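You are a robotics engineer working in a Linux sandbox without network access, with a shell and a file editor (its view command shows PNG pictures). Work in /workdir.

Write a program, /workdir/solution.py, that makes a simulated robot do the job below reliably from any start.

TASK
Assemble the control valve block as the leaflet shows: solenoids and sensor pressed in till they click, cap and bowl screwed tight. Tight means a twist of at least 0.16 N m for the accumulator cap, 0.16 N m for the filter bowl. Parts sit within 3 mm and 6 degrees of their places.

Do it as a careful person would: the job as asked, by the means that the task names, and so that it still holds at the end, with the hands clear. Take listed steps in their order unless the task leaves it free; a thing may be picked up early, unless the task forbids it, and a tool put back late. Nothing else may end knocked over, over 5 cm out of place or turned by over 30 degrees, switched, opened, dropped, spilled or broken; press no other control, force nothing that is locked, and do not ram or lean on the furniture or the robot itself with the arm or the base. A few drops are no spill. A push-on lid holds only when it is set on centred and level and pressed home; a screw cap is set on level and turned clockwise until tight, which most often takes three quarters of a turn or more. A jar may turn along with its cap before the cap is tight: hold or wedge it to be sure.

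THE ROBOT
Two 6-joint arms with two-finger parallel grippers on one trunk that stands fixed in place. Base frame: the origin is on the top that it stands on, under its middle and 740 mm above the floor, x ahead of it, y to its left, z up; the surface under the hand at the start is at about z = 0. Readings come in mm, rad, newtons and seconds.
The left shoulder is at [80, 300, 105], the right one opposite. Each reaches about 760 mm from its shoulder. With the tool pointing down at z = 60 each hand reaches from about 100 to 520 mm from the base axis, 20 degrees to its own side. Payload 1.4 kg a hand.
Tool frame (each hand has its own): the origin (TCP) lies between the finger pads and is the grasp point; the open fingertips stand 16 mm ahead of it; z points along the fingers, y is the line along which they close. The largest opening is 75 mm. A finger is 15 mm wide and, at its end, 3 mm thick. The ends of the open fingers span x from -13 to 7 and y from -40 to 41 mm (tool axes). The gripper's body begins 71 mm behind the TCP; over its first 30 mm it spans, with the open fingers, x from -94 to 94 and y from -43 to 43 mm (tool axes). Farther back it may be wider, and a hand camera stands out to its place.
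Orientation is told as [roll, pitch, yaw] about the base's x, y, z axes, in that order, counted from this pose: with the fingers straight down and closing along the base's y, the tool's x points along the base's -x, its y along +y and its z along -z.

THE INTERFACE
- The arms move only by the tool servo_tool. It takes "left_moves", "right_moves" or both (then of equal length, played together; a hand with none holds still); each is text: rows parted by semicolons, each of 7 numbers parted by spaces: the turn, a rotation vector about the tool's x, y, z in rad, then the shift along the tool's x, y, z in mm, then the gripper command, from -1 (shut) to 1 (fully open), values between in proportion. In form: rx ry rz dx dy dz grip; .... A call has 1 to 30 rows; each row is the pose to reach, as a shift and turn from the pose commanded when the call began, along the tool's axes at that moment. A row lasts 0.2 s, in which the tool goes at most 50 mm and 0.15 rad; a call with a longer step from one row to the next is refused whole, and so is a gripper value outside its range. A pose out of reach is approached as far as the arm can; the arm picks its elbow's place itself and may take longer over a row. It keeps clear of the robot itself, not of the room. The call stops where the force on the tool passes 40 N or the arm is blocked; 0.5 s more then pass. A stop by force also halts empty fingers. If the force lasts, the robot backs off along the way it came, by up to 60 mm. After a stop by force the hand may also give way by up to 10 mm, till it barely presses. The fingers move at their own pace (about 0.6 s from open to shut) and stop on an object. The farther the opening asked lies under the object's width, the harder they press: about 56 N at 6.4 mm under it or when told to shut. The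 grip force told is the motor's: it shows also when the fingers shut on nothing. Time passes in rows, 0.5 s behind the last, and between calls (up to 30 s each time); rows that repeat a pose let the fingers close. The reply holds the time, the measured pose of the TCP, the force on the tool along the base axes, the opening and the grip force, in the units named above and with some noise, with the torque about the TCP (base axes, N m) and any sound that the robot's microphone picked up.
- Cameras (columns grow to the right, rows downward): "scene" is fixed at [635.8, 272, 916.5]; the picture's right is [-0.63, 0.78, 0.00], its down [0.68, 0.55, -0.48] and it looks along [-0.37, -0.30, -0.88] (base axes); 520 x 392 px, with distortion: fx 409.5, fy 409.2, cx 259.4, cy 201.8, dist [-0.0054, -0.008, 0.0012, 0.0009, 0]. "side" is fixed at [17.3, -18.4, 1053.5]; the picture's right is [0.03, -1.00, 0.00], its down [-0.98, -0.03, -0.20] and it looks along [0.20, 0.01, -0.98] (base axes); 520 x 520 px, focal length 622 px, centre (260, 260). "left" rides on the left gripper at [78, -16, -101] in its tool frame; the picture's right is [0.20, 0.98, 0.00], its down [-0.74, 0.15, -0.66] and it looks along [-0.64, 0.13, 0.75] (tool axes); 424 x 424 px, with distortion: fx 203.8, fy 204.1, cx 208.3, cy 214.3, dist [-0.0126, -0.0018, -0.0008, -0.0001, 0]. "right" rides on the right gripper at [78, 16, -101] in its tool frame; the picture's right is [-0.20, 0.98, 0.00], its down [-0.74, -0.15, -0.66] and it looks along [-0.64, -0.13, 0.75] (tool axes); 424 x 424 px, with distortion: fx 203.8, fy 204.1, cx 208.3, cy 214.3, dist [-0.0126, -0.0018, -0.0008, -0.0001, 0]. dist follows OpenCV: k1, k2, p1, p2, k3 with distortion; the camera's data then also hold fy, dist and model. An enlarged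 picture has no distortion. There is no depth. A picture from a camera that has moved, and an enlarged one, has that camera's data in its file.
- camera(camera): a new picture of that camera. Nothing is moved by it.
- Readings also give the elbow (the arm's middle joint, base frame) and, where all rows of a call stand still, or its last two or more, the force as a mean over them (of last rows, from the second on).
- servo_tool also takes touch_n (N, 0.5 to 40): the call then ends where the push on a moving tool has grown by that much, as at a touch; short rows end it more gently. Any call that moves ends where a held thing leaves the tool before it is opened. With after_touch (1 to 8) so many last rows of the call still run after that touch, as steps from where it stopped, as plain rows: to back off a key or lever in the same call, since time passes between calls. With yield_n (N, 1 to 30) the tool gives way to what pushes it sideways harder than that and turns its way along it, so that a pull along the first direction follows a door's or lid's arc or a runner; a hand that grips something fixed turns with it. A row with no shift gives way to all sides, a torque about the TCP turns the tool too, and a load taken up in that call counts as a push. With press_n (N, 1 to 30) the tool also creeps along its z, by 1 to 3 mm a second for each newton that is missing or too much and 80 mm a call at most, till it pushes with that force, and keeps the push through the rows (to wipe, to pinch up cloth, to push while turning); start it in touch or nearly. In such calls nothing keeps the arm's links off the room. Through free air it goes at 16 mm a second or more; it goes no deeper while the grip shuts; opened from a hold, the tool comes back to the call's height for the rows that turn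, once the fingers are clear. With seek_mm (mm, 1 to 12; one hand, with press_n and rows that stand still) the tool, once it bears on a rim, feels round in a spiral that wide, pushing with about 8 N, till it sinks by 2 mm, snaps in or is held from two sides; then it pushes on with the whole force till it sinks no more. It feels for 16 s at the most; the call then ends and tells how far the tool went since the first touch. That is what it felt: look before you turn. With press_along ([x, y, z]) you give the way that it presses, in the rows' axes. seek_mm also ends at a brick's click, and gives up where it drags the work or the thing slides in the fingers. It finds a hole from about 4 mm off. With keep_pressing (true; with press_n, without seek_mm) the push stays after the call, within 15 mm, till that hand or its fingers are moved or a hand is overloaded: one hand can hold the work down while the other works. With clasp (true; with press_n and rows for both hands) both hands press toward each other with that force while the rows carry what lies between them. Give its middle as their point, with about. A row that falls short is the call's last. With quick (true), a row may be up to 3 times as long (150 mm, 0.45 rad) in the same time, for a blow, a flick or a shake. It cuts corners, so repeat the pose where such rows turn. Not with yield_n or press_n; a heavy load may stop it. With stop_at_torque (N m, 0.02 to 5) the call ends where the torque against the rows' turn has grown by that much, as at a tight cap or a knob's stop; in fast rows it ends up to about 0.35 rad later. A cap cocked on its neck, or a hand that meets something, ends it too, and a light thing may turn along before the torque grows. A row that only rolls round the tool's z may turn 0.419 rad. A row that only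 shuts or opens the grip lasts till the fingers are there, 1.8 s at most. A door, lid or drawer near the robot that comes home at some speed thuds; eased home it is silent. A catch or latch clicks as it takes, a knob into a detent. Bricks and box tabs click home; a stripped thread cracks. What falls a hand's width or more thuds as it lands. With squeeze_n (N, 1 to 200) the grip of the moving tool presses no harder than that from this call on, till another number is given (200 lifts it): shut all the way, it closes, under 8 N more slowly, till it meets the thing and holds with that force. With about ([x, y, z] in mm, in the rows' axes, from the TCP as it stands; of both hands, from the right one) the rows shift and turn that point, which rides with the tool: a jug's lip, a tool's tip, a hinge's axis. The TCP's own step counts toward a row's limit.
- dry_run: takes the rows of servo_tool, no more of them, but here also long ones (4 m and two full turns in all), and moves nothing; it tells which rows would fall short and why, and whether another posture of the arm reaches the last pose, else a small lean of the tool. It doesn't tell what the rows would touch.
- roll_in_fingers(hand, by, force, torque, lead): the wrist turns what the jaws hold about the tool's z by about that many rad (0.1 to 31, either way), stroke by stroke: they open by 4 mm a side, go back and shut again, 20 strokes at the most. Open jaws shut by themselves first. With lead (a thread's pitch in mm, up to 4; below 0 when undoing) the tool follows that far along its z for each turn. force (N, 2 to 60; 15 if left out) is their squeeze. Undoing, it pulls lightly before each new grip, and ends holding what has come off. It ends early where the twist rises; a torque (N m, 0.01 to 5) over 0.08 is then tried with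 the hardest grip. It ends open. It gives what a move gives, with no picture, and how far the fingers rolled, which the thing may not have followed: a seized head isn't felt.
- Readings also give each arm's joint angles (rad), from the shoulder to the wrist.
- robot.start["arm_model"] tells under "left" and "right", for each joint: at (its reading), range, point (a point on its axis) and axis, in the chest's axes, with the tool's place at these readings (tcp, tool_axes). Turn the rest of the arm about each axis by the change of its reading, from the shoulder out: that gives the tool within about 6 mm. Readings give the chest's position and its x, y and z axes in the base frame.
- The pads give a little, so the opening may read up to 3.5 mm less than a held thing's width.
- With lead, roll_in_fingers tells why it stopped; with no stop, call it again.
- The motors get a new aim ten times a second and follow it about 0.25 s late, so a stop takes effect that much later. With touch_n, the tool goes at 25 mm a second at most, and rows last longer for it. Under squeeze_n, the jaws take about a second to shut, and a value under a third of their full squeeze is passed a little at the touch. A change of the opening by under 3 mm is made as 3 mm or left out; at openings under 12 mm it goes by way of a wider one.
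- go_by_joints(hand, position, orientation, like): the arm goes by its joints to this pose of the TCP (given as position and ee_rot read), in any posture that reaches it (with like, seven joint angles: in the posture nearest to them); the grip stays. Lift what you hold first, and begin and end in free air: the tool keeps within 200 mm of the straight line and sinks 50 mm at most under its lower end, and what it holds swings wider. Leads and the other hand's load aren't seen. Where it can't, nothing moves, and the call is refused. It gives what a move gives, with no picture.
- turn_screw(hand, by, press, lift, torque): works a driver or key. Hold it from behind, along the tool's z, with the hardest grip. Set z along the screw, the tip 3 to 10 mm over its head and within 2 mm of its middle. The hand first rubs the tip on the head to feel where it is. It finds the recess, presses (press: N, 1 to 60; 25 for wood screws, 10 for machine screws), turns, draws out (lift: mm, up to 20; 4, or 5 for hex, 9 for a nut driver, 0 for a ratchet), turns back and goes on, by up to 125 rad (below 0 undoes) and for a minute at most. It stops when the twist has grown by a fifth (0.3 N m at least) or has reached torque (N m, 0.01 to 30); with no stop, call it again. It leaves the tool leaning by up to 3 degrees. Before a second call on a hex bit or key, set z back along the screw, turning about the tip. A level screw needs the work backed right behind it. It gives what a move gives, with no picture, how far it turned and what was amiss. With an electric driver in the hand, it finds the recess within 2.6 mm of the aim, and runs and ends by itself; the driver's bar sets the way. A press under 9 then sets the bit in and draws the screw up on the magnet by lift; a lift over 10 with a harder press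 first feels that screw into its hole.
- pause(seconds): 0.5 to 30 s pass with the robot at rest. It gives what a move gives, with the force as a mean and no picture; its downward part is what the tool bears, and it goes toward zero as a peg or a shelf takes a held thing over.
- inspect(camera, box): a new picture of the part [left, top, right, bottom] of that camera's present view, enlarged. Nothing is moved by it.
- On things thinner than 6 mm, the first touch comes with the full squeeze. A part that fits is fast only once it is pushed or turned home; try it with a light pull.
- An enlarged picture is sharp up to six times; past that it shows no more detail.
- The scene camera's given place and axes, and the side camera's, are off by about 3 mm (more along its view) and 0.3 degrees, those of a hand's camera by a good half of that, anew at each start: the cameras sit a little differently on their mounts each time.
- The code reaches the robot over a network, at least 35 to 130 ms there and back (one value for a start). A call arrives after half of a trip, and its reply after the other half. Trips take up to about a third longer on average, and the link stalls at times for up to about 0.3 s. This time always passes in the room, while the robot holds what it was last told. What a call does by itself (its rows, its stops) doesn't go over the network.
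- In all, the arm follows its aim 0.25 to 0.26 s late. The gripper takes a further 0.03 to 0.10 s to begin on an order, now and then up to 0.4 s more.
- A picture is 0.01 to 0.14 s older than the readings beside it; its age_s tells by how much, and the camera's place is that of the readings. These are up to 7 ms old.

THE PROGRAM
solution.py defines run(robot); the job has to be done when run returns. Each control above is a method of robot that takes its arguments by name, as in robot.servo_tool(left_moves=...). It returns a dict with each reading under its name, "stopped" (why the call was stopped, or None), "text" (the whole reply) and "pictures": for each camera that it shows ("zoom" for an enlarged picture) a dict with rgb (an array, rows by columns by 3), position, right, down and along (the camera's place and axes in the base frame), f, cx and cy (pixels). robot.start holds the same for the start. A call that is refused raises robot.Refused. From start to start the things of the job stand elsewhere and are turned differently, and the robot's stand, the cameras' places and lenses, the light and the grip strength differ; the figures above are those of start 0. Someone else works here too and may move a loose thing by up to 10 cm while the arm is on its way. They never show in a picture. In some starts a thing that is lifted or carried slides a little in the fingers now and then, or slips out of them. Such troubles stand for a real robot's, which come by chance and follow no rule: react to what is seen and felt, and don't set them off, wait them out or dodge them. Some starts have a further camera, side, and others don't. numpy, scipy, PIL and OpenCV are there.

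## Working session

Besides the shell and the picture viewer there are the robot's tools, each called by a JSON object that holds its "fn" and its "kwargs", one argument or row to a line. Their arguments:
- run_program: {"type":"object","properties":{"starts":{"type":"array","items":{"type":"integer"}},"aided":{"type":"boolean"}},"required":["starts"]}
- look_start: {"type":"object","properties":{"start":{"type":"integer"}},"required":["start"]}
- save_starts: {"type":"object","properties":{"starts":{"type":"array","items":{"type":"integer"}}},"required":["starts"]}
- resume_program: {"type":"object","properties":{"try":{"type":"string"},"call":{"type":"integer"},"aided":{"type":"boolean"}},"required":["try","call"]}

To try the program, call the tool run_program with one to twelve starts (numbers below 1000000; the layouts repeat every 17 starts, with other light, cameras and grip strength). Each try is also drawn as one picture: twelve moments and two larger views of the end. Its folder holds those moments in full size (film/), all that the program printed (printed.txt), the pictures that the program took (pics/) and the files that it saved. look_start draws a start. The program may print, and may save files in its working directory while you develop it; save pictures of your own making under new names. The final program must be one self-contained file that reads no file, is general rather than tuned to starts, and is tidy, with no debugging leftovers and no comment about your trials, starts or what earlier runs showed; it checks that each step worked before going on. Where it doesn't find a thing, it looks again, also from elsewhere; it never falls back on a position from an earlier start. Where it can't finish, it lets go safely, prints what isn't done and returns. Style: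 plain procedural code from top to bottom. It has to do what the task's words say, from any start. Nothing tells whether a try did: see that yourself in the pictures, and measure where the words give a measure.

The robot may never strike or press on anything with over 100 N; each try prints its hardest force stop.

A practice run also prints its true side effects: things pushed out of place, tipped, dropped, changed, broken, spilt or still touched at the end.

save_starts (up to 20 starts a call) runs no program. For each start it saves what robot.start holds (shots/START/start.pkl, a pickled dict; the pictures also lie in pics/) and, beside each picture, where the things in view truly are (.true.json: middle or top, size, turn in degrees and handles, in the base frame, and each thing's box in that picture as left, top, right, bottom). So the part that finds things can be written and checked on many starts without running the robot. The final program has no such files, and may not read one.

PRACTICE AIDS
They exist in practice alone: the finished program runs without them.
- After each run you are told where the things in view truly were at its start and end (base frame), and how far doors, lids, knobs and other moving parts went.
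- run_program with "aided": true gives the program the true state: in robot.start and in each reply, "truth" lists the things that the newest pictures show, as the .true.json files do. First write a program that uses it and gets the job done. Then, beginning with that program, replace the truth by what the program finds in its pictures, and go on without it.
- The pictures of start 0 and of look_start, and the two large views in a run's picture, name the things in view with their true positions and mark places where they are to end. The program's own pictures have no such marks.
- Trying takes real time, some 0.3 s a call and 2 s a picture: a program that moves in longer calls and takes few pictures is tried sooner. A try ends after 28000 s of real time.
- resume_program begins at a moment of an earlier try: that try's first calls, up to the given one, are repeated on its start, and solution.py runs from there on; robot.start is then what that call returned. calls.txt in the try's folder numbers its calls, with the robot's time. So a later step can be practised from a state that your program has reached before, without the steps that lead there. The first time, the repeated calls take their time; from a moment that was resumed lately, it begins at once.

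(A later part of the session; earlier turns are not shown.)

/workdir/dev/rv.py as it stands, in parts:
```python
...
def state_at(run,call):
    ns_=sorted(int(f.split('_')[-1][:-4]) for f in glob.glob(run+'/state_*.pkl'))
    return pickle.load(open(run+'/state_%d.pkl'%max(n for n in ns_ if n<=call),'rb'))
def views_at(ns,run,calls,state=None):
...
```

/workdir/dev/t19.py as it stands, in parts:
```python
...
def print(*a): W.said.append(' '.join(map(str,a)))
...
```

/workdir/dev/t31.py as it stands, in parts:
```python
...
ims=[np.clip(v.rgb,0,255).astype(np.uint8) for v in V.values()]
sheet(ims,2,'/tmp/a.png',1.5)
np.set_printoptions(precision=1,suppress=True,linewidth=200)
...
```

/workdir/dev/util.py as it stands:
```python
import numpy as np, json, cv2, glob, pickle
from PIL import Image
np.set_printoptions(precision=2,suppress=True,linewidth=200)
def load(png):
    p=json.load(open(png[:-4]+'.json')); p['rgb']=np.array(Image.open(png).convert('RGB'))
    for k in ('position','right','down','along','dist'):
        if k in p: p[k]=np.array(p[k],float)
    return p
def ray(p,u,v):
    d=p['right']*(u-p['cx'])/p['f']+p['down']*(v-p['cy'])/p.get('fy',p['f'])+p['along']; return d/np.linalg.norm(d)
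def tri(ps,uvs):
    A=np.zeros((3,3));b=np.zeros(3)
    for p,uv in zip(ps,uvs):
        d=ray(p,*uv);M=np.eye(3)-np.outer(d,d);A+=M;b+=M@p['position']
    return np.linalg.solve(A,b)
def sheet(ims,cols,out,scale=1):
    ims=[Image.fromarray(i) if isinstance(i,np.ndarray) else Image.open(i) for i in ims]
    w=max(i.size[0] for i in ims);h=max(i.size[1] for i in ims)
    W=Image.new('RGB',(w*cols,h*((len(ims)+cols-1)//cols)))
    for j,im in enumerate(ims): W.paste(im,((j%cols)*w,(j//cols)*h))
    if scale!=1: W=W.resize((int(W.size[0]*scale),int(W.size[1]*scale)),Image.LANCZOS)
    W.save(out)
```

```bash
cd /workdir; cat src/b_pics.py src/b_pics2.py
```

```text
# ---------------------------------------------------------------- pictures

# A finger's corners in the tool frame; y counts outward from its pad.
FINGER = np.array([(7, 0, 17), (7, 3.5, 17), (-5, 0, 17), (-5, 3.5, 17), (7, 7.5, -6), (-25, 7.5, -6), (-25, 0, -6),
                   (8, 27, -52), (8, 2, -52), (-66, 2, -52), (-66, 27, -52), (8, 27, -68), (8, 2, -68)], float)
PALM = np.array([(x, y, z) for x in (-94, 8) for y in (-44, 44) for z in (-60, -140)], float)


def project(view, points):
    """Pixel positions of points in the base frame."""
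    local = (points - view.pose[:3, 3]) @ view.pose[:3, :3]
    depth = np.maximum(local[..., 2], 1.0)
    x, y = local[..., 0] / depth, local[..., 1] / depth
    k1, k2, p1, p2 = view.dist[:4]
    r2 = np.minimum(x * x + y * y, 4.0)
    scale = 1 + k1 * r2 + k2 * r2 * r2
    return np.stack([(x * scale + 2 * p1 * x * y + p2 * (r2 + 2 * x * x)) * view.focal[0] + view.centre[0],
                     (y * scale + 2 * p2 * x * y + p1 * (r2 + 2 * y * y)) * view.focal[1] + view.centre[1]], -1)


def pixels_at(image, uv):
    """The nearest pixels; beyond the picture, its border."""
    column = np.clip(np.rint(uv[..., 0]), 0, image.shape[1] - 1).astype(np.intp)
    row = np.clip(np.rint(uv[..., 1]), 0, image.shape[0] - 1).astype(np.intp)
    return image[row, column]


def cover(mask, view, points, margin):
    """Clear the mask where the hull of these points shows."""
    hull = cv2.convexHull(np.clip(np.rint(project(view, points)), -9000, 9000).astype(np.int32))
    cv2.fillConvexPoly(mask, hull, 0)
    cv2.polylines(mask, [hull], True, 0, max(1, int(2 * margin)))


def camera_pose(view, estimate):
    mount = estimate[ARM_TERMS[view.hand]][12:]
    return true_pose(view.hand, view.read, estimate) @ nudged(view.mount, mount)


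def make_view(hand, picture):
    """A hand camera's picture with its calibrated pose and the mask of what the gripper leaves free."""
    arm = S.arms[hand]
    axes = Rotation.from_matrix(np.c_[picture['right'], picture['down'], picture['along']]).as_matrix()
    view = SimpleNamespace(
        hand=hand, read=arm.read, mount=inverse(arm.read) @ pose(picture['position'], axes),
        focal=np.array([picture['f'], picture.get('fy', picture['f'])]),
        centre=np.array([picture['cx'], picture['cy']]) - 0.5, dist=picture.get('dist', np.zeros(5)),
        rgb=picture['rgb'].astype(np.float32), maps=None)
    view.free = np.zeros(view.rgb.shape[:2], np.uint8)
    view.free[3:-3, 3:-3] = 1
    view.pose = nudged(view.mount, S.estimate[ARM_TERMS[hand]][12:])
    margin = view.focal[0] / 100
    for side in (1, -1):
        finger = (FINGER + [0, arm.width / 2, 0]) * [1, side, 1]
        cover(view.free, view, finger[:7], margin)
        cover(view.free, view, finger[4:], margin)
    cover(view.free, view, np.r_[PALM, PALM * [1, 1.6, 1] - [0, 0, 8]], margin)
    view.pose = camera_pose(view, S.estimate)
    return view


def snap(hand, point=None, span=None):
    """A picture from a hand's camera: the whole one, or one enlarged to span so many mm about a point."""
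    arm = S.arms[hand]
    if point is None:
        arm.view = make_view(hand, S.robot.camera(camera=hand)['pictures'][hand])
        return arm.view
    whole = SimpleNamespace(**vars(arm.view))
    whole.read = arm.read
    whole.pose = camera_pose(whole, S.estimate)
    size = whole.free.shape[0]
    half = np.clip(span / 2 * whole.focal[0] / ((point - whole.pose[:3, 3]) @ whole.pose[:3, 2]), 36, size / 2 - 1)
    middle = np.clip(project(whole, point), half, size - half)
    box = [int(v) for v in (*(middle - half), *(middle + half))]
    return make_view(hand, S.robot.inspect(camera=hand, box=box)['pictures']['zoom'])


def find_edges(view, points, tangents, tints, reach):
    """For each outline point: its pixel, its normal, how far along that the picture's edge lies, and if it has one."""
    uv = project(view, points)
    along = unit(project(view, points + 0.1 * tangents) - uv)
    normal = np.c_[along[:, 1], -along[:, 0]]
    steps = np.arange(-np.ceil(reach) - 1.5, np.ceil(reach) + 1.6, 0.5)
    line = uv[:, None] + steps[:, None] * normal[:, None]
    colours = sum(cv2.remap(view.rgb, (line + k * along[:, None]).astype(np.float32), None, cv2.INTER_CUBIC)
                  for k in (-1, 0, 1)) / 3
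    jump = (colours[:, 3:] - colours[:, :-3]) / (colours.mean((1, 2))[:, None, None] + 40)
    steps = (steps[3:] + steps[:-3]) / 2
    strength = np.where(tints.any(1)[:, None], np.einsum('nsc,nc->ns', jump, unit(tints)), np.linalg.norm(jump, axis=2))
    peak = (strength[:, 1:-1] >= strength[:, :-2]) & (strength[:, 1:-1] > strength[:, 2:]) & (strength[:, 1:-1] > 0.06)
    merit = peak * np.sqrt(np.abs(strength[:, 1:-1])) * np.exp(-(steps[1:-1] / reach) ** 2)
    rows, best = np.arange(len(uv)), merit.argmax(1) + 1
    before, top, after = strength[rows, best - 1], strength[rows, best], strength[rows, best + 1]
    found = merit.max(1) > 0
    offset = steps[best] + 0.25 * (before - after) / np.minimum(before - 2 * top + after, -1e-6)
    return uv, normal, np.where(found, offset, 0.0), found


def fit_outline(views, outline, start, spread, reaches, prior=None):
    """Move a thing's pose until its outline lies on the pictures' edges.

    outline(T, eye) gives points, tangents and tints in the thing's own frame for a camera at eye. spread is the
    covariance of the pose about prior. Gives the pose, its information and the share of the outline that matched.
    """
    T, prior, stiffness = start, start if prior is None else prior, np.linalg.inv(spread)
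    result = SimpleNamespace(pose=T, information=np.zeros((6, 6)), share=0.0, matched=0)
    for reach in reaches:
        slopes, offsets, shown = [], [], 0
        for view, mask in views:
            points, tangents, tints = outline(T, view.pose[:3, 3])
            points, tangents = carry(T, points), tangents @ T[:3, :3].T
            seen = pixels_at(mask, project(view, points)) > 0
            if seen.any():
                points = points[seen]
                zoom = (view.focal[0] / 204) ** (1 if reach > 1.5 else 0.5)
                uv, normal, offset, found = find_edges(view, points, tangents[seen], tints[seen], reach * zoom)
                slope = np.stack([((project(view, points + 0.01 * e) - uv) * normal).sum(1) for e in np.eye(3)], 1)
                slopes.append(np.c_[slope, np.cross(points - T[:3, 3], slope)][found] * 100 / zoom)
                offsets.append(offset[found] / zoom)
                shown += seen.sum()
        if shown < 8:
            return result
        slope, offset = np.vstack(slopes), np.concatenate(offsets)
        step, miss, pull = np.zeros(6), offset, stiffness @ difference(prior, T)
        for scale in (0.6 * reach, 0.35 * reach, 0.2 * reach, 0.2 * reach):
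            weight = 1 / (1 + (miss / scale) ** 2) ** 2 / (0.5 * reach) ** 2
            information = slope.T @ (slope * weight[:, None])
            step = np.linalg.solve(information + stiffness, slope.T @ (weight * offset) + pull)
            miss = offset - slope @ step
        T = nudged(T, step)
        matched = int((np.abs(miss) < 0.45 * reach).sum())
        result = SimpleNamespace(pose=T, information=information, share=matched / shown, matched=matched)
    return result


def spread_of(shift, angle):
    return np.diag(np.r_[np.broadcast_to(shift, 3), np.broadcast_to(angle, 3)] ** 2)


@lru_cache(None)
def rims(kind):
    return np.vstack([circle((0, 0, z), r, 12)[0] for r, z, _ in PROFILES[kind] if r])


def part_hull(kind, T):
    return carry(T, rims(kind))


def clear_mask(view, skip=None, others=()):
    """What the gripper and the known parts leave free to be seen."""
    mask = view.free.copy()
    for part in [p for p in S.parts if p is not skip and p.pose is not None] + list(others):
        if (part.pose[:3, 3] - view.pose[:3, 3]) @ view.pose[:3, 2] > 40:
            cover(mask, view, part_hull(part.kind, part.pose), view.focal[0] / 100)
    return mask


# ---------------------------------------------------------------- the block

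@lru_cache(None)
def block_edges():
    plain = np.zeros(3)
    x0, x1, y0, y1 = BLOCK_FACE
    edges = []
    for colour, (x, y) in BORES.items():
        tint = np.array(RING_TINT[colour])
        edges += [(*circle((x, y, 0), 17.4, 48), tint), (*circle((x, y, 0), 14.5, 48), -tint)]
    edges += [(*circle((*SENSOR_PORT, 0), 5.1, 16), plain),
              (*circle((*ACCUMULATOR, NECK_TOP), 13.0, 24), plain), (*circle((*FILTER, NECK_TOP), 15.1, 24), plain)]
    edges += [(*segment((x, y0 + 8, 0), (x, y1 - 8, 0), 70), plain) for x in (x0, x1)]
    edges += [(*segment((x0 + 8, y, 0), (x1 - 8, y, 0), 36), plain) for y in (y0, y1)]
    return (np.vstack([e[0] for e in edges]), np.vstack([e[1] for e in edges]),
            np.vstack([np.tile(e[2], (len(e[0]), 1)) for e in edges]))


def search_rings(view, xs, ys, yaws):
    """The block pose among those given that best lays the four coloured rings on the picture, and its merit."""
    r, g, b = np.moveaxis(np.log(view.rgb + 25), 2, 0)
    hues = {'green': g - (r + b) / 2, 'red': r - (g + b) / 2, 'blue': b - (r + g) / 2, 'yellow': (r + g) / 2 - b}
    grid = np.stack(np.meshgrid(xs, ys, [BLOCK_TOP], indexing='ij'), -1).reshape(-1, 1, 3)
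    merits = np.zeros((len(yaws), len(grid)))
    for colour, centre in BORES.items():
        hue = cv2.GaussianBlur(hues[colour], (0, 0), 0.7)
        ridge = np.minimum(cv2.morphologyEx(hue, cv2.MORPH_TOPHAT, np.ones((11, 11))), 0.35) / 0.35 * view.free
        ridge = cv2.GaussianBlur(cv2.dilate(ridge, np.ones((3, 3))), (0, 0), 1.0) * view.free
        ring = circle((*centre, 0), 16, 14)[0]
        for merit, yaw in zip(merits, yaws):
            merit += pixels_at(ridge, project(view, grid + ring @ about_z(yaw).T)).mean(1) ** 2 / 4
    k, i = np.unravel_index(merits.argmax(), merits.shape)
    return pose(grid[i, 0], about_z(yaws[k])), merits[k, i]


def seen_block(view, estimate):
    """Where the block would show in a view, by another estimate than the one that the view's pose rests on."""
    return view.pose @ inverse(camera_pose(view, estimate)) @ block_pose(estimate)


def block_slopes(view, estimate):
    """How the seen block pose changes with each term of the estimate."""
    here, slopes = seen_block(view, estimate), np.zeros((6, len(estimate)))
    for i in [0, 1, 2, *range(len(estimate))[ARM_TERMS[view.hand]]]:
        slopes[:, i] = difference(seen_block(view, estimate + 1e-5 * np.eye(len(estimate))[i]), here) / 1e-5
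    return slopes


def sight_block(view, closer=(), others=()):
    """Fit the block in a view and its enlargements and learn from it. Gives its pose as that view has it, or None."""
    views = [view, *closer]
    for each in views:
        each.pose = camera_pose(view, S.estimate)
    expected, slopes = block_pose(), block_slopes(view, S.estimate)
    joints = slopes[:, ARM_TERMS[view.hand]][:, :6] * JOINT_SCATTER
    scatter = joints @ joints.T + spread_of(0.1, 0.0007)
    spread = slopes @ S.covariance @ slopes.T + scatter
    doubt, start = np.sqrt(np.trace(spread[:2, :2])), expected
    reaches = [3, 2, 1.5, 1.2, 1]
    if doubt > 3:
        near = np.arange(-1, 1.01, 1 / 14) * min(3.5 * doubt, 42)
        start, merit = search_rings(view, S.estimate[0] + near, S.estimate[1] + near,
                                    S.estimate[2] + np.arange(-0.18, 0.19, 0.03))
        if merit < 0.25:
            return None
        reaches = [6, 6, 4] + reaches
    fit = fit_outline([(each, clear_mask(each, others=others)) for each in views], lambda T, eye: block_edges(),
                      start, 2 * spread, reaches, expected)
    if fit.matched < (200 if doubt > 3 else 60) or fit.share < 0.5:
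        return None
    noise = np.linalg.inv(fit.information + 1e-3 * np.linalg.inv(spread)) + scatter
    estimate = S.estimate
    for _ in range(3 if doubt > 3 else 1):
        slopes = block_slopes(view, estimate)
        gain = S.covariance @ slopes.T @ np.linalg.inv(slopes @ S.covariance @ slopes.T + noise)
        surprise = difference(fit.pose, seen_block(view, estimate)) + slopes @ (estimate - S.estimate)
        estimate = S.estimate + gain @ surprise
    S.estimate, S.covariance = estimate, S.covariance - gain @ slopes @ S.covariance
    seen = inverse(view.pose) @ fit.pose
    for each in views:
        each.pose = camera_pose(view, S.estimate)
    return view.pose @ seen


# ---------------------------------------------------------------- the parts' looks

@lru_cache(None)
def part_shape(kind):
    """The radius at every quarter mm of height, and points and tangents on all the part's circular edges."""
    profile = PROFILES[kind]
    radii = np.zeros(int(4 * HEIGHT[kind]) + 2)
    for (r0, z0, _), (r1, z1, _) in zip(profile, profile[1:]):
        radii[int(4 * z0) + 1:int(4 * z1) + 1] = np.linspace(r0, r1, int(4 * z1) - int(4 * z0))
    circles = [circle((0, 0, z), r, int(12 + 3 * r)) for r, z, _ in profile if r]
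    return radii, np.vstack([c[0] for c in circles]), np.vstack([c[1] for c in circles])


def in_sight(kind, points, eye):
    """Which of these points, in the part's own frame, the part itself does not hide from the eye."""
    radii = part_shape(kind)[0]
    way = points[:, None] + np.r_[0.6, 1.2, np.arange(2, 46, 1.5)][:, None] * unit(eye - points)[:, None]
    level = np.clip(np.ceil(4 * way[..., 2]), 0, len(radii) - 1).astype(np.intp)
    return (np.hypot(way[..., 0], way[..., 1]) >= radii[level] - 0.05).all(1)


def part_edges(kind, eye):
    """Points and tangents on the edges that a part shows to an eye, all in its own frame."""
    pieces = [part_shape(kind)[1:]]
    away, heading = np.hypot(*eye[:2]), np.arctan2(eye[1], eye[0])
    for (r, z0, _), (r1, z1, _) in zip(PROFILES[kind], PROFILES[kind][1:]):
        if r == r1 and 0 < r < away:
            for a in heading + np.arccos(r / away) * np.array([1, -1]):
                x, y = r * np.cos(a), r * np.sin(a)
                pieces.append(segment((x, y, z0), (x, y, z1), int((z1 - z0) / 1.2) + 1))
    points, tangents = (np.vstack(v) for v in zip(*pieces))
    seen = in_sight(kind, points, eye)
    return points[seen], tangents[seen]


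def part_outline(kind, lowest=0.0):
    """A part's outline from some height up, without what the block hides."""
    def outline(T, eye):
        points, tangents = part_edges(kind, carry(inverse(T), eye))
        seen = (points[:, 2] >= lowest) & ~behind_block(carry(T, points) + UP, eye)
        return points[seen], tangents[seen], np.zeros((seen.sum(), 3))
    return outline


@lru_cache(None)
def template(kind, elevation, upright):
    """Edge points with tangents, and face points with colours, of a part seen from +x, so many degrees up."""
    sight = about_y(-np.radians(elevation))[:, 0]
    middle = HEIGHT[kind] / 2 * UP
    points, tangents = part_edges(kind, middle + 250 * sight)
    seams = [z for (_, _, below), (_, z, above) in zip(PROFILES[kind], PROFILES[kind][1:]) if below != above]
    clear = in_sight(kind, points, middle - 900 * sight) | np.isin(points[:, 2], seams + [0, HEIGHT[kind]])
    lowest = RACK_DEPTH if kind in BORES and upright else 0
    clear &= points[:, 2] >= lowest
    edges = np.flatnonzero(clear)[np.linspace(0, clear.sum() - 1, 60).astype(int)]
    spots, colours, areas = [], [], []
    for (r0, z0, colour), (r1, z1, _) in zip(PROFILES[kind], PROFILES[kind][1:]):
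        for share in (0.25, 0.5, 0.75):
            r, z = r0 + share * (r1 - r0), z0 + share * (z1 - z0)
            ring = circle((0, 0, z), r, 19)[0]
            facing = (unit(ring * [1, 1, 0]) * (z1 - z0) + UP * (r0 - r1)) @ sight
            steep = facing > 0.3 * np.hypot(r1 - r0, z1 - z0)
            spots.append(ring)
            areas.append(r * facing * steep * (z >= lowest) * in_sight(kind, ring, middle + 250 * sight))
            colours += [colour + (' tipped' if not upright else '' if r0 == r1 else ' end')] * len(ring)
    total = np.cumsum(np.concatenate(areas))
    faces = np.searchsorted(total, (np.arange(36) + 0.5) / 36 * total[-1])
    return points[edges], tangents[edges], np.vstack(spots)[faces], np.array(colours)[faces]


def feature_maps(view):
    """Lightness and two hues against the table's colour, and the direction of edges as doubled angles."""
    if view.maps is None:
        table = np.median(pixels_at(view.rgb, table_pixels(view)), 0)
        r, g, b = np.moveaxis(np.log((cv2.GaussianBlur(view.rgb, (0, 0), 0.7) + 12) / (table + 12)), 2, 0)
        tones = np.dstack([(r + g + b) / 3, r - g, b - (r + g) / 2])
        slopes = [cv2.Sobel(tones, -1, 1 - k, k) / 8 for k in (0, 1)]
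        field = ((slopes[0] + 1j * slopes[1]) ** 2).sum(2)
        field /= np.abs(field) + 0.04 ** 2
        busy = cv2.dilate(cv2.blur(np.abs(field), (2, 2)) * view.free, np.ones((35, 35)))
        field = cv2.GaussianBlur(np.dstack([field.real, field.imag]), (0, 0), 0.8)
        bright = np.clip(0.6 * np.log(267 / (table + 12)).mean(), 0.05, 0.2)
        white = np.clip(tones[..., 0] / bright, 0, 1) * np.clip(4 * tones[..., 1] / bright, 0, 1)
        white *= tones[..., 2] > -0.35
        view.maps = SimpleNamespace(tones=tones, busy=busy, white=white, edges=field[..., 0] + 1j * field[..., 1])
    return view.maps


def table_pixels(view):
    spots = np.mgrid[60:540:8, -700:700:8, 0:1].reshape(3, -1).T.astype(float)
    uv = project(view, spots)
    good = (pixels_at(view.free, uv) > 0) & ~behind_block(spots, view.pose[:3, 3])
    good &= np.linalg.norm(spots - view.pose[:3, 3], axis=1) < 450
    return uv[good]


def behind_block(points, eye):
    """Which points the block or its plate hides from the eye."""
    back = inverse(block_pose())
    start, way = carry(back, eye), carry(back, points) - carry(back, eye) + 1e-9
    hidden = False
    for (x0, x1, y0, y1), top in ((BLOCK_FACE, 0), (BLOCK_PLATE, PLATE_TOP - BLOCK_TOP)):
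        a, b = (np.array([x0, y0, -99]) - start) / way, (np.array([x1, y1, top]) - start) / way
        enter, leave = np.minimum(a, b).max(-1), np.maximum(a, b).min(-1)
        hidden = hidden | (enter < leave) & (enter < 1) & (leave > 0)
    return hidden


def behind_parts(points, eye, skip):
    """Which points the known parts hide from the eye."""
    hidden, way = np.zeros(len(points), bool), eye - points
    length = np.hypot(way[:, 0], way[:, 1]) + 1e-6
    for x, y, radius, top in part_posts(skip):
        to = [x, y] - points[:, :2]
        along = (to * way[:, :2]).sum(1) / length
        half = np.sqrt(np.maximum(radius ** 2 + along ** 2 - (to ** 2).sum(1), 0))
        hidden |= (half > 0) & (along > 0) & (points[:, 2] + way[:, 2] * (along - half) / length < top)
    return hidden


def part_posts(skip):
    """Upright cylinders, as x, y, radius and top, round the known parts."""
    found = []
    for part in S.parts:
        if part is not skip and part.pose is not None:
            radius, height, slope = RADIUS[part.kind], HEIGHT[part.kind], np.hypot(*part.pose[:2, 2])
            for z in (np.linspace(0, height, 5) if slope > 0.1 else [height]):
                x, y, top = carry(part.pose, z * UP)
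                found.append((x, y, radius, top + slope * radius))
    return found


def uncovered(view, mask, points):
    """Which points of these laid templates show in a view."""
    eye, shown = view.pose[:3, 3], pixels_at(mask, project(view, points))
    near = behind_block(points[:, ::9] + UP, eye).any(1)
    shown[near] *= ~behind_block(points[near] + UP, eye)
    return shown


def lay_template(view, kind, middles, axis):
    """Groups of these guessed places, with the template's points and tangents laid there."""
    sight, feet = unit(view.pose[:3, 3] - middles), middles - axis * HEIGHT[kind] / 2
    sine = sight @ axis
    out = unit(sight - sine[:, None] * axis)
    frames = np.stack([out, np.cross(axis, out), 0 * out + axis], 1).astype(np.float32)
    levels = np.clip(np.rint(np.degrees(np.arcsin(np.clip(sine, -1, 1))) / 6), -14, 14).astype(int) * 6
    for level in np.unique(levels):
        group = np.flatnonzero(levels == level)
        points, tangents, spots, colours = template(kind, level, bool(axis[2] > 0.7))
        at, frame = feet[group, None], frames[group]
        yield group, at + points @ frame, tangents @ frame, at + spots @ frame, colours


# Lightness, red against green and blue against yellow, as logarithms of the ratio to the table: means and spreads.
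TONES = {
    'green': ((-1.1, -0.9, -0.1), (0.6, 0.35, 0.15)), 'red': ((-0.6, 1.15, -0.7), (0.6, 0.4, 0.3)),
    'blue': ((-0.9, -0.5, 0.95), (0.6, 0.25, 0.35)), 'yellow': ((-0.3, 0.3, -1.7), (0.5, 0.15, 0.55)),
    'dark': ((-1.35, 0.04, 0.0), (0.4, 0.08, 0.12)), 'dark end': ((-0.85, 0.07, 0.02), (0.5, 0.06, 0.08)),
    'slate': ((-1.05, -0.03, 0.09), (0.25, 0.05, 0.05)), 'slate end': ((-0.25, 0.04, 0.08), (0.45, 0.05, 0.05)),
    'steel': ((-0.55, -0.01, 0.01), (0.25, 0.05, 0.05)), 'steel end': ((0.15, 0.07, -0.02), (0.35, 0.06, 0.06)),
    'white': ((0.05, 0.08, -0.07), (0.3, 0.05, 0.08)), 'white end': ((0.43, 0.08, -0.03), (0.25, 0.06, 0.07)),
    'brass': ((-0.6, 0.2, -0.55), (0.45, 0.08, 0.25)), 'orange': ((-1.0, 0.5, -1.05), (0.3, 0.1, 0.25)),
    'olive': ((-0.7, 0.16, -0.7), (0.25, 0.07, 0.18)),
}


def worth(view, points):
    """How much a view counts at these points: most from near by, and nothing where they are hidden."""
    eye = view.pose[:3, 3]
    shown = (pixels_at(view.free, project(view, points)) > 0) & ((points - eye) @ view.pose[:3, 2] > 50)
    return (shown & ~behind_block(points, eye)) * (200 / np.maximum(np.linalg.norm(points - eye, axis=-1), 200)) ** 3


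def likeness(view, mask, kind, middles, axis):
    """How much each guessed place looks like the part in this view, and how much the view counts there."""
    maps, weight, score = feature_maps(view), worth(view, middles), np.zeros(len(middles))
    weight[weight < 0.06] = 0
    busy = np.flatnonzero((weight > 0) & (pixels_at(maps.busy, project(view, middles)) > 0.5))
    for group, points, tangents, spots, colours in lay_template(view, kind, middles[busy], axis):
        uv = project(view, points)
        along = unit(project(view, points + 0.2 * tangents) - uv) @ np.array([1, -1j])
        free = uncovered(view, mask, points)
        edges = -((pixels_at(maps.edges, uv) * along ** 2).real * free).sum(1) / (free.sum(1) + 3)
        weight[busy[group]] *= free.mean(1) ** 3
        uv = project(view, spots)
        means, spreads = np.array([TONES.get(c, TONES[c.split()[0]]) for c in colours]).transpose(1, 0, 2)
        alike = np.exp(-(((pixels_at(maps.tones, uv) - means) / spreads) ** 2).sum(2) / 8)
        faces = (colours[:, None] == np.unique(colours)).astype(float)
        free = uncovered(view, mask, spots)
        counts = free @ faces
        shares = np.log(((alike * free) @ faces + 0.3) / (counts + 0.6))
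        score[busy[group]] = np.maximum(edges, 0) * np.exp((shares * counts).sum(1) / (counts.sum(1) + 1e-9))
    return score, weight


def likeness_map(views, kind, middles, axis, skip=None):
    """The likeness over a grid of places, as a mean over the views, each allowed to be a cell off."""
    total, weights = np.zeros((2, *middles.shape[:2]))
    for view in views:
        found = likeness(view, clear_mask(view, skip), kind, middles.reshape(-1, 3), axis)
        score, weight = (v.reshape(total.shape) for v in found)
        total += weight * (score + cv2.dilate(score, np.ones((3, 3)))) / 2
        weights += weight
    return total / (weights + 0.1)


def grid_of(xs, ys, z=0.0):
    return np.stack(np.meshgrid(xs, ys, [z], indexing='ij'), -1)[:, :, 0]


def spot_parts(views, wanted, xs, ys):
    """The best upright places on the table for the wanted kinds, as (kind, pose, likeness); each place serves once."""
    grid = grid_of(xs, ys)
    maps = {kind: likeness_map(views, kind, grid + HEIGHT[kind] / 2 * UP, UP) for kind in set(wanted)}
    wanted, found = list(wanted), []
    while wanted:
        kind = max(wanted, key=lambda k: maps[k].max())
        best = np.unravel_index(maps[kind].argmax(), grid.shape[:2])
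        found.append((kind, pose(grid[best]), maps[kind][best]))
        wanted.remove(kind)
        for other, merit in maps.items():
            merit[np.linalg.norm(grid - grid[best], axis=2) < RADIUS[kind] + RADIUS[other] + 3] = 0
    return found


def surface_grid(xs, ys):
    """A grid laid over the table, the block's plate and its face."""
    grid = grid_of(xs, ys)
    x, y, _ = np.moveaxis(carry(inverse(block_pose()), grid), 2, 0)
    for (x0, x1, y0, y1), top in ((BLOCK_PLATE, PLATE_TOP), (BLOCK_FACE, BLOCK_TOP)):
        grid[(x0 < x) & (x < x1) & (y0 < y) & (y < y1), 2] = top
    return grid


def likely_poses(views, kind, xs, ys, tried):
    """Poses that look like a part, standing, lying or upside down, the best first; none like those already tried."""
    grid = surface_grid(xs, ys)
    odds = np.where(grid[..., 2] < BLOCK_TOP, 1.0, 0.6)
    for x, y, radius, _ in part_posts(None):
        odds[np.linalg.norm(grid[..., :2] - [x, y], axis=2) < radius + 0.6 * RADIUS[kind]] = 0
    ways = [(UP, HEIGHT[kind] / 2, 1.0), (-UP, HEIGHT[kind] / 2, 0.8)]
    ways += [(axis, RADIUS[kind], 0.9) for axis in circle((0, 0, 0), 1, 32)[0]]
    merits = np.array([share * odds * likeness_map(views, kind, grid + height * UP, axis)
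                       for axis, height, share in ways])
    while True:
        for T in tried:
            apart = np.linalg.norm(grid[..., :2] - middle_of(kind, T)[:2], axis=2)
            merits[[abs(T[:3, 2] @ axis) > 0.8 for axis, _, _ in ways]] *= apart > 15
        if merits.max() < 0.06:
            return
        way, row, column = np.unravel_index(merits.argmax(), merits.shape)
        axis, height, _ = ways[way]
        tried.append(pose(grid[row, column] + height * UP - axis * HEIGHT[kind] / 2, turn(swing(UP, axis))))
        note('   candidate', kind, 'merit %.2f' % merits.max(), middle_of(kind, tried[-1]), axis)
        yield tried[-1]


def whiteness(views, points):
    """How white the views agree that these points are."""
    total, weights = np.zeros((2, *points.shape[:-1]))
    for view in views:
        weight = worth(view, points)
        total += weight * pixels_at(feature_maps(view).white, project(view, points))
        weights += weight
    return total / (weights + 0.02)


def find_leaflet(views):
    """The pose of the middle of the leaflet's lower edge; x points away from the robot."""
    width, depth, height = LEAFLET
    across, up = np.linspace(-0.45, 0.45, 9) * width, np.linspace(0.05, 0.6, 6)
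    inside = [(6 * depth / height, y, 6) for y in across]
    inside += [(t * depth, side * (width / 2 - 6), t * height) for t in up for side in (1, -1)]
    outside = [(-8, y, 0) for y in across]
    outside += [(t * depth, side * (width / 2 + 8), t * height) for t in up for side in (1, -1)]
    signs = np.r_[np.ones(len(inside)), -np.ones(len(outside))]
    centre = np.array([S.estimate[0] + 200, S.estimate[1], 0.0])
    for steps, counts in (((10, 20, 0.07), (10, 14, 6)), ((3, 5, 0.02), (4, 5, 4))):
        x, y, yaw = np.meshgrid(*[c + s * np.arange(-n, n + 1) for c, s, n in zip(centre, steps, counts)])
        places = np.c_[x.ravel(), y.ravel(), yaw.ravel()]
        points = np.array(inside + outside) @ Rotation.from_euler('z', -places[:, 2]).as_matrix()
        white = whiteness(views, (points + places[:, None] * [1, 1, 0]).astype(np.float32))
        centre = places[(white @ signs).argmax()]
    return pose((*centre[:2], 0), about_z(centre[2]))


def find_holders(views):
    """Points on the low white holders that are bolted to the table."""
    grid = np.mgrid[40:600:6, -480:480:6, 14:15].transpose(1, 2, 3, 0)[:, :, 0] + [0, S.estimate[1], 0]
    white = (whiteness(views, grid) > 0.7).astype(np.uint8)
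    points = grid[cv2.morphologyEx(white, cv2.MORPH_OPEN, np.ones((2, 2))) > 0]
    apart = [np.linalg.norm(points[:, :2] - part.pose[:2, 3], axis=1) > RADIUS[part.kind] + 6
             for part in S.parts if part.kind not in BORES and part.pose is not None]
    return points[np.all([carry(inverse(S.leaflet), points)[:, 0] < -15] + apart, 0)]
```

View /workdir/runs/029_start61/film.png

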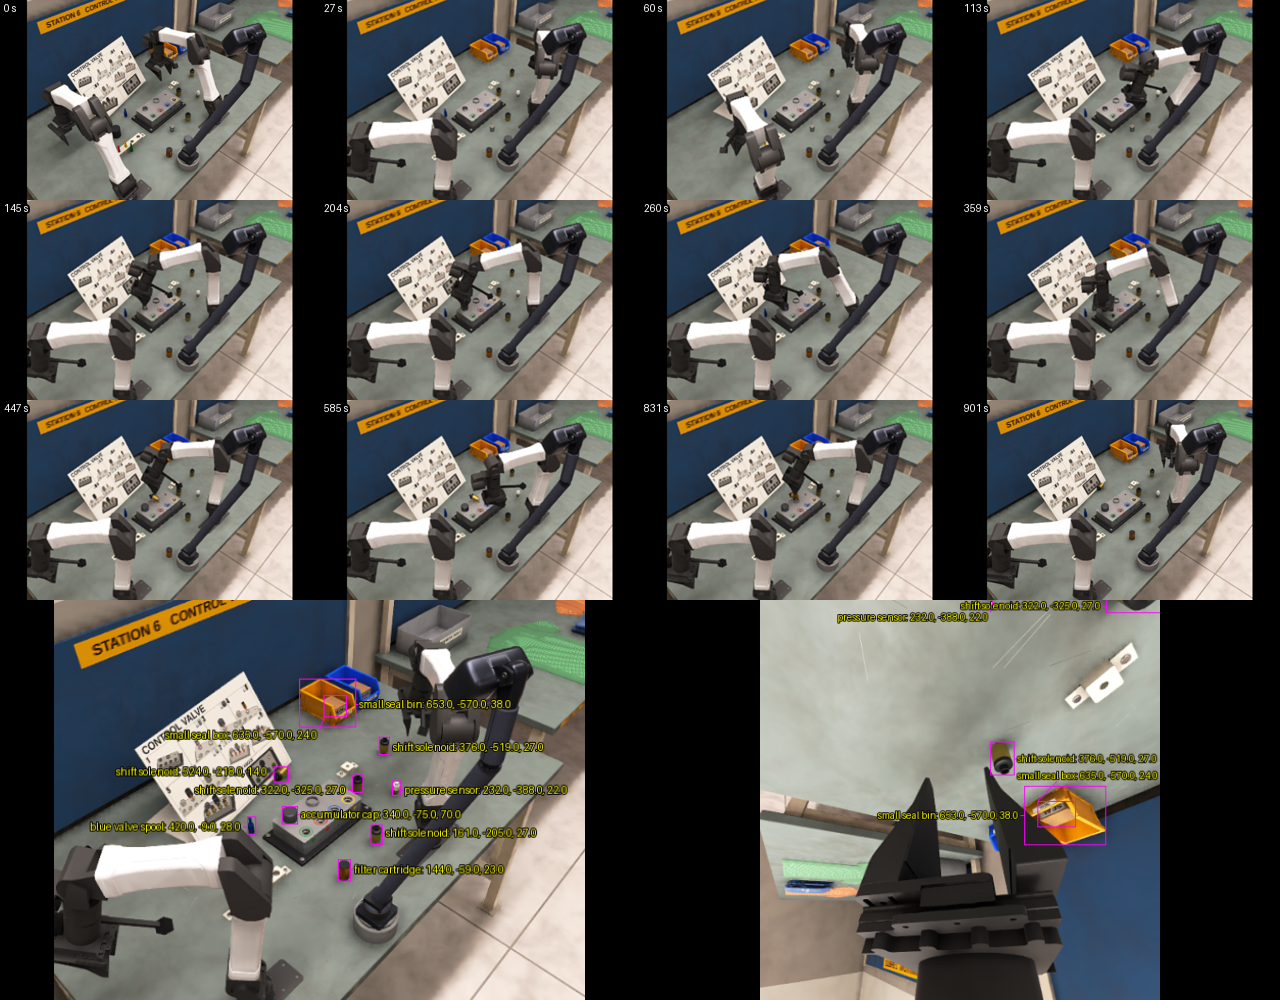

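```bash
cd /workdir; cat dev/rv.py; cat dev/pv.py; ls dev; ls runs/029_start61/pics | head -50
```

```text
"""replays a run's log: views at given calls with the state of the last checkpoint (estimate as stored there)"""
from replay import *
def state_at(run,call):
    ns_=sorted(int(f.split('_')[-1][:-4]) for f in glob.glob(run+'/state_*.pkl'))
    return pickle.load(open(run+'/state_%d.pkl'%max(n for n in ns_ if n<=call),'rb'))
def views_at(ns,run,calls,state=None):
    S=ns['S']; vars(S).update(state or state_at(run,max(calls))); out={}
    log=pickle.load(open(run+'/log.pkl','rb'))
    fs=sorted(glob.glob(run+'/pics/*.png'), key=lambda f:(int(os.path.basename(f).split('_')[0]),f))
    rest=[f for f in fs if not os.path.basename(f).startswith('000')]
    k=len(rest)-sum(name in('camera','inspect') for n,name,kw,r,dt in log)
    for n,name,kw,r,dt in log:
        if name in('camera','inspect'):
            if n in calls:
                p=dict(list(r['cams'].values())[0]); p['rgb']=np.array(Image.open(rest[k]).convert('RGB'))
                out[n]=ns['make_view'](kw['camera'],p)
            k+=1
        elif 'left_position' in r: ns['take_readings'](r)
    return out
def overlay(ns,v,kind,T,col=(255,0,255),im=None):
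    pts=ns['carry'](T,ns['part_outline'](kind)(T,v.pose[:3,3])[0])
    return draw(ns,v,pts,col,im)
"""pv.py run out cols n1 n2 ... : sheet of the pictures taken at those calls (a-b = all in range)"""
from replay import *
run='/workdir/runs/'+sys.argv[1]; want=set()
for a in sys.argv[4:]:
    lo,_,hi=a.partition('-'); want|=set(range(int(lo),int(hi or lo)+1))
log=pickle.load(open(run+'/log.pkl','rb'))
fs=[f for f in sorted(glob.glob(run+'/pics/*.png'), key=lambda f:(int(os.path.basename(f).split('_')[0]),f)) if not os.path.basename(f).startswith('000')]
k=0; ims=[]
for n,name,kw,r,dt in log:
    if name in('camera','inspect'):
        if n in want:
            im=cv2.resize(np.array(Image.open(fs[k]).convert('RGB')),(424,424),interpolation=cv2.INTER_AREA); cv2.putText(im,str(n),(4,18),0,.6,(255,255,0),2); ims.append(im)
        k+=1
sheet(ims,int(sys.argv[3]),'/tmp/'+sys.argv[2]+'.png',min(1,1400/424/int(sys.argv[3])))
bak16
bak23
basic.py
e1.py
e10.py
e11.py
e12.py
e13.py
e2.py
e3.py
e4.py
e5.py
e6.py
e7.py
e8.py
e9.py
ed.py
fake.py
final.py
fit0.py
geo.py
kin.py
kin0.py
mk.sh
pnp.py
prof.py
pv.py
replay.py
res.py
rv.py
shim.py
st.py
t1.py
t10.py
t11.py
t12.py
t13.py
t14.py
t15.py
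t16.py
t17.py
t18.py
t19.py
t2.py
t20.py
t21.py
t22.py
t23.py
t24.py
t25.py
t26.py
t27.py
t28.py
t29.py
t3.py
t30.py
t31.py
t32.py
t33.py
t4.py
t5.py
t6.py
t7.py
t8.py
t9.py
util.py
000_left.json
000_left.png
000_right.json
000_right.png
000_scene.json
000_scene.png
000_side.json
000_side.png
002_left.json
002_left.png
004_right.json
004_right.png
008_left.json
008_left.png
010_left.json
010_left.png
013_left.json
013_left.png
015_left.json
015_left.png
019_right.json
019_right.png
021_right.json
021_right.png
024_right.json
024_right.png
026_right.json
026_right.png
029_right.json
029_right.png
031_right.json
031_right.png
034_right.json
034_right.png
036_right.json
036_right.png
038_right.json
038_right.png
041_right.json
041_right.png
043_right.json
043_right.png
046_right.json
046_right.png
048_right.json
048_right.png
052_left.json
052_left.png
055_left.json
055_left.png
```

```bash
cd /workdir/dev; cat replay.py; cat > t34.py <<'E'
"""t34.py run x y : crops round a place in all survey views, with likeness of some kinds"""
from rv import *
ns=load(); run='/workdir/runs/'+sys.argv[1]; x,y=map(float,sys.argv[2:4]); kinds=sys.argv[4:]
st=sorted(int(f.split('_')[-1][:-4]) for f in glob.glob(run+'/state_*.pkl'))[1]
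vs=views_at(ns,run,list(range(st+1)),state_at(run,st))
S=ns['S']; S.parts=[]; ims=[]
for n,v in vs.items():
    v.pose=ns['camera_pose'](v,S.estimate)
    p=np.array([[x,y,25.]])
    w=ns['worth'](v,p)[0]
    if w>0.03 and len(ns['table_pixels'](v))>60:
        uv=ns['project'](v,p)[0].astype(int); im=np.pad(v.rgb,((40,40),(40,40),(0,0)))[uv[1]:uv[1]+80,uv[0]:uv[0]+80].astype(np.uint8)
        im=cv2.resize(im,(320,320),interpolation=cv2.INTER_CUBIC); cv2.putText(im,str(n),(4,18),0,.6,(255,255,0),2); ims.append(im)
        g=ns['grid_of'](np.arange(x-6,x+7,3),np.arange(y-6,y+7,3))
        out=[]
        for k in kinds:
            s,ww=ns['likeness'](v,v.free,k,(g+ns['HEIGHT'][k]/2*ns['UP']).reshape(-1,3),ns['UP']); out.append('%s %.2f w %.2f'%(k,s.max(),ww[s.argmax()]))
        t=ns['pixels_at'](ns['feature_maps'](v).tones,ns['project'](v,np.array([[x,y,20.]])))
        print(n,v.hand,'%.2f'%w,out,t, np.median(ns['pixels_at'](v.rgb, ns['table_pixels'](v)), 0))
sheet(ims,4,'/tmp/a.png',1)
E
python3 t34.py 029_start61 92 -455 cartridge solenoid; cp /tmp/a.png /tmp/b.png;  python3 t34.py 029_start61 88 26 cartridge solenoid
```

```text
import sys, os, time
from util import *
SRC=sorted(glob.glob('/workdir/src/[a-y]_*.py'))
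def build(ns=None):
    ns = {} if ns is None else ns
    ns.setdefault('note', lambda *a: None); ns.setdefault('checkpoint', lambda *a: None)
    for f in SRC: exec(compile(open(f).read(), f, 'exec'), ns)
    return ns
def events(run):
    """yields (n,name,kw,reply with pictures)"""
    log=pickle.load(open(run+'/log.pkl','rb'))
    fs=sorted(glob.glob(run+'/pics/*.png'), key=lambda f:(int(os.path.basename(f).split('_')[0]),f))
    first={os.path.basename(f)[4:-4]:f for f in fs if os.path.basename(f).startswith('000')}
    rest=[f for f in fs if not os.path.basename(f).startswith('000')]
    k=0
    for n,name,kw,r,dt in log:
        r=dict(r); r['pictures']={}
        for c,p in r['cams'].items():
            p=dict(p)
            if name=='start': f=first.get(c)
            else: f=rest[k]; k+=1
            if f is None: continue
            p['rgb']=np.array(Image.open(f).convert('RGB')); p['file']=f
            r['pictures'][c]=p
        yield n,name,kw,r
class Dummy:
    def __init__(s,start): s.start=start
def survey_views(ns,run):
    S=ns['S']; views=[]
    for n,name,kw,r in events(run):
        if name=='start':
            ns['begin'](Dummy(r)); truth=r.get('truth')
            views+=[S.arms[h].view for h in ('left','right')]
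            for v,h in zip(views,('left','right')): v.file=r['pictures'][h]['file']
        elif name in('camera','inspect'):
            h=kw['camera']
            if h in S.arms:
                p=list(r['pictures'].values())[0]
                v=ns['make_view'](h,p); v.file=p['file']; v.truth=r.get('truth'); views.append(v)
        elif 'left_position' in r: ns['take_readings'](r)
    return views,truth
def draw(ns,v,pts,col=(255,0,255),im=None,scale=2):
    if im is None: im=cv2.resize(np.clip(v.rgb,0,255).astype(np.uint8),None,fx=scale,fy=scale,interpolation=cv2.INTER_CUBIC)
    for u in (ns['project'](v,pts)+.5)*scale-.5:
        if np.all(np.abs(u)<5000): cv2.circle(im,(int(u[0]*16),int(u[1]*16)),12,col,-1,cv2.LINE_AA,4)
    return im
KIND={'accumulator piston':'piston','accumulator cap':'cap','filter cartridge':'cartridge','filter bowl':'bowl','pressure sensor':'sensor','shift solenoid':'solenoid',
 'green valve spool':'green','red valve spool':'red','blue valve spool':'blue','yellow valve spool':'yellow'}
def true_parts(ns,truth):
    out=[]
    for t in truth:
        if t['name'] in KIND:
            k=KIND[t['name']]; c=np.array(t['centre'],float)
            out.append((k,np.r_[c[:2],4. if k in('red','yellow') else 0.]))
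    return out
def calibrate(ns,views):
    S=ns['S']; res=[ns['search_rings'](v,np.arange(200,380,5.),np.arange(-220,320,5.),np.arange(-.1,.11,.1)) for v in views]
    order=np.argsort([-r[1] for r in res]); S.estimate[:2]=res[order[0]][0][:2,3]
    for i in order: views[i].sighted=ns['sight_block'](views[i]) is not None
    for v in views:
        v.pose=ns['camera_pose'](v,S.estimate)Traceback (most recent call last):
  File "/workdir/dev/t34.py", line 3, in <module>
    ns=load(); run='/workdir/runs/'+sys.argv[1]; x,y=map(float,sys.argv[2:4]); kinds=sys.argv[4:]
TypeError: load() missing 1 required positional argument: 'png'
Traceback (most recent call last):
  File "/workdir/dev/t34.py", line 3, in <module>
    ns=load(); run='/workdir/runs/'+sys.argv[1]; x,y=map(float,sys.argv[2:4]); kinds=sys.argv[4:]
TypeError: load() missing 1 required positional argument: 'png'
```

```bash
cd /workdir/dev; sed -i 's/ns=load()/ns=build()/' t34.py; python3 t34.py 029_start61 92 -455 cartridge solenoid; cp /tmp/a.png /tmp/b.png;  python3 t34.py 029_start61 88 26 cartridge solenoid; python3 -c "
from PIL import Image
a=Image.open('/tmp/b.png');b=Image.open('/tmp/a.png');c=Image.new('RGB',(max(a.width,b.width),a.height+b.height));c.paste(a,(0,0));c.paste(b,(0,a.height));c.save('/tmp/c.png')"
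```

```text
18 right 0.52 ['cartridge 0.54 w 0.31', 'solenoid 0.55 w 0.40'] [[-0.54  0.08  0.02]] [162. 168. 157.]
20 right 0.61 ['cartridge 0.69 w 0.58', 'solenoid 0.62 w 0.61'] [[-0.79  0.06  0.03]] [170. 176. 163.]
24 right 0.60 ['cartridge 0.59 w 0.15', 'solenoid 0.47 w 0.09'] [[-0.24  0.06  0.02]] [164. 170. 158.]
51 left 0.05 ['cartridge 0.00 w 0.00', 'solenoid 0.00 w 0.00'] [[-0.84  0.17 -0.85]] [223. 225. 214.]
9 left 0.62 ['cartridge 0.52 w 0.60', 'solenoid 0.24 w 0.63'] [[-0.1   0.07  0.03]] [171. 173. 160.]
36 right 0.13 ['cartridge 0.54 w 0.05', 'solenoid 0.09 w 0.02'] [[-1.33  0.47 -0.96]] [130. 135. 125.]
40 right 0.38 ['cartridge 0.67 w 0.37', 'solenoid 0.12 w 0.38'] [[-1.12  0.32 -0.44]] [139. 143. 132.]
45 left 0.11 ['cartridge 0.53 w 0.11', 'solenoid 0.08 w 0.11'] [[-1.24  0.51 -1.2 ]] [227. 231. 220.]
47 left 0.13 ['cartridge 0.48 w 0.05', 'solenoid 0.08 w 0.01'] [[-1.37  0.54 -1.23]] [194. 199. 184.]
49 left 0.36 ['cartridge 0.64 w 0.36', 'solenoid 0.13 w 0.37'] [[-1.15  0.5  -0.98]] [212. 216. 201.]
```

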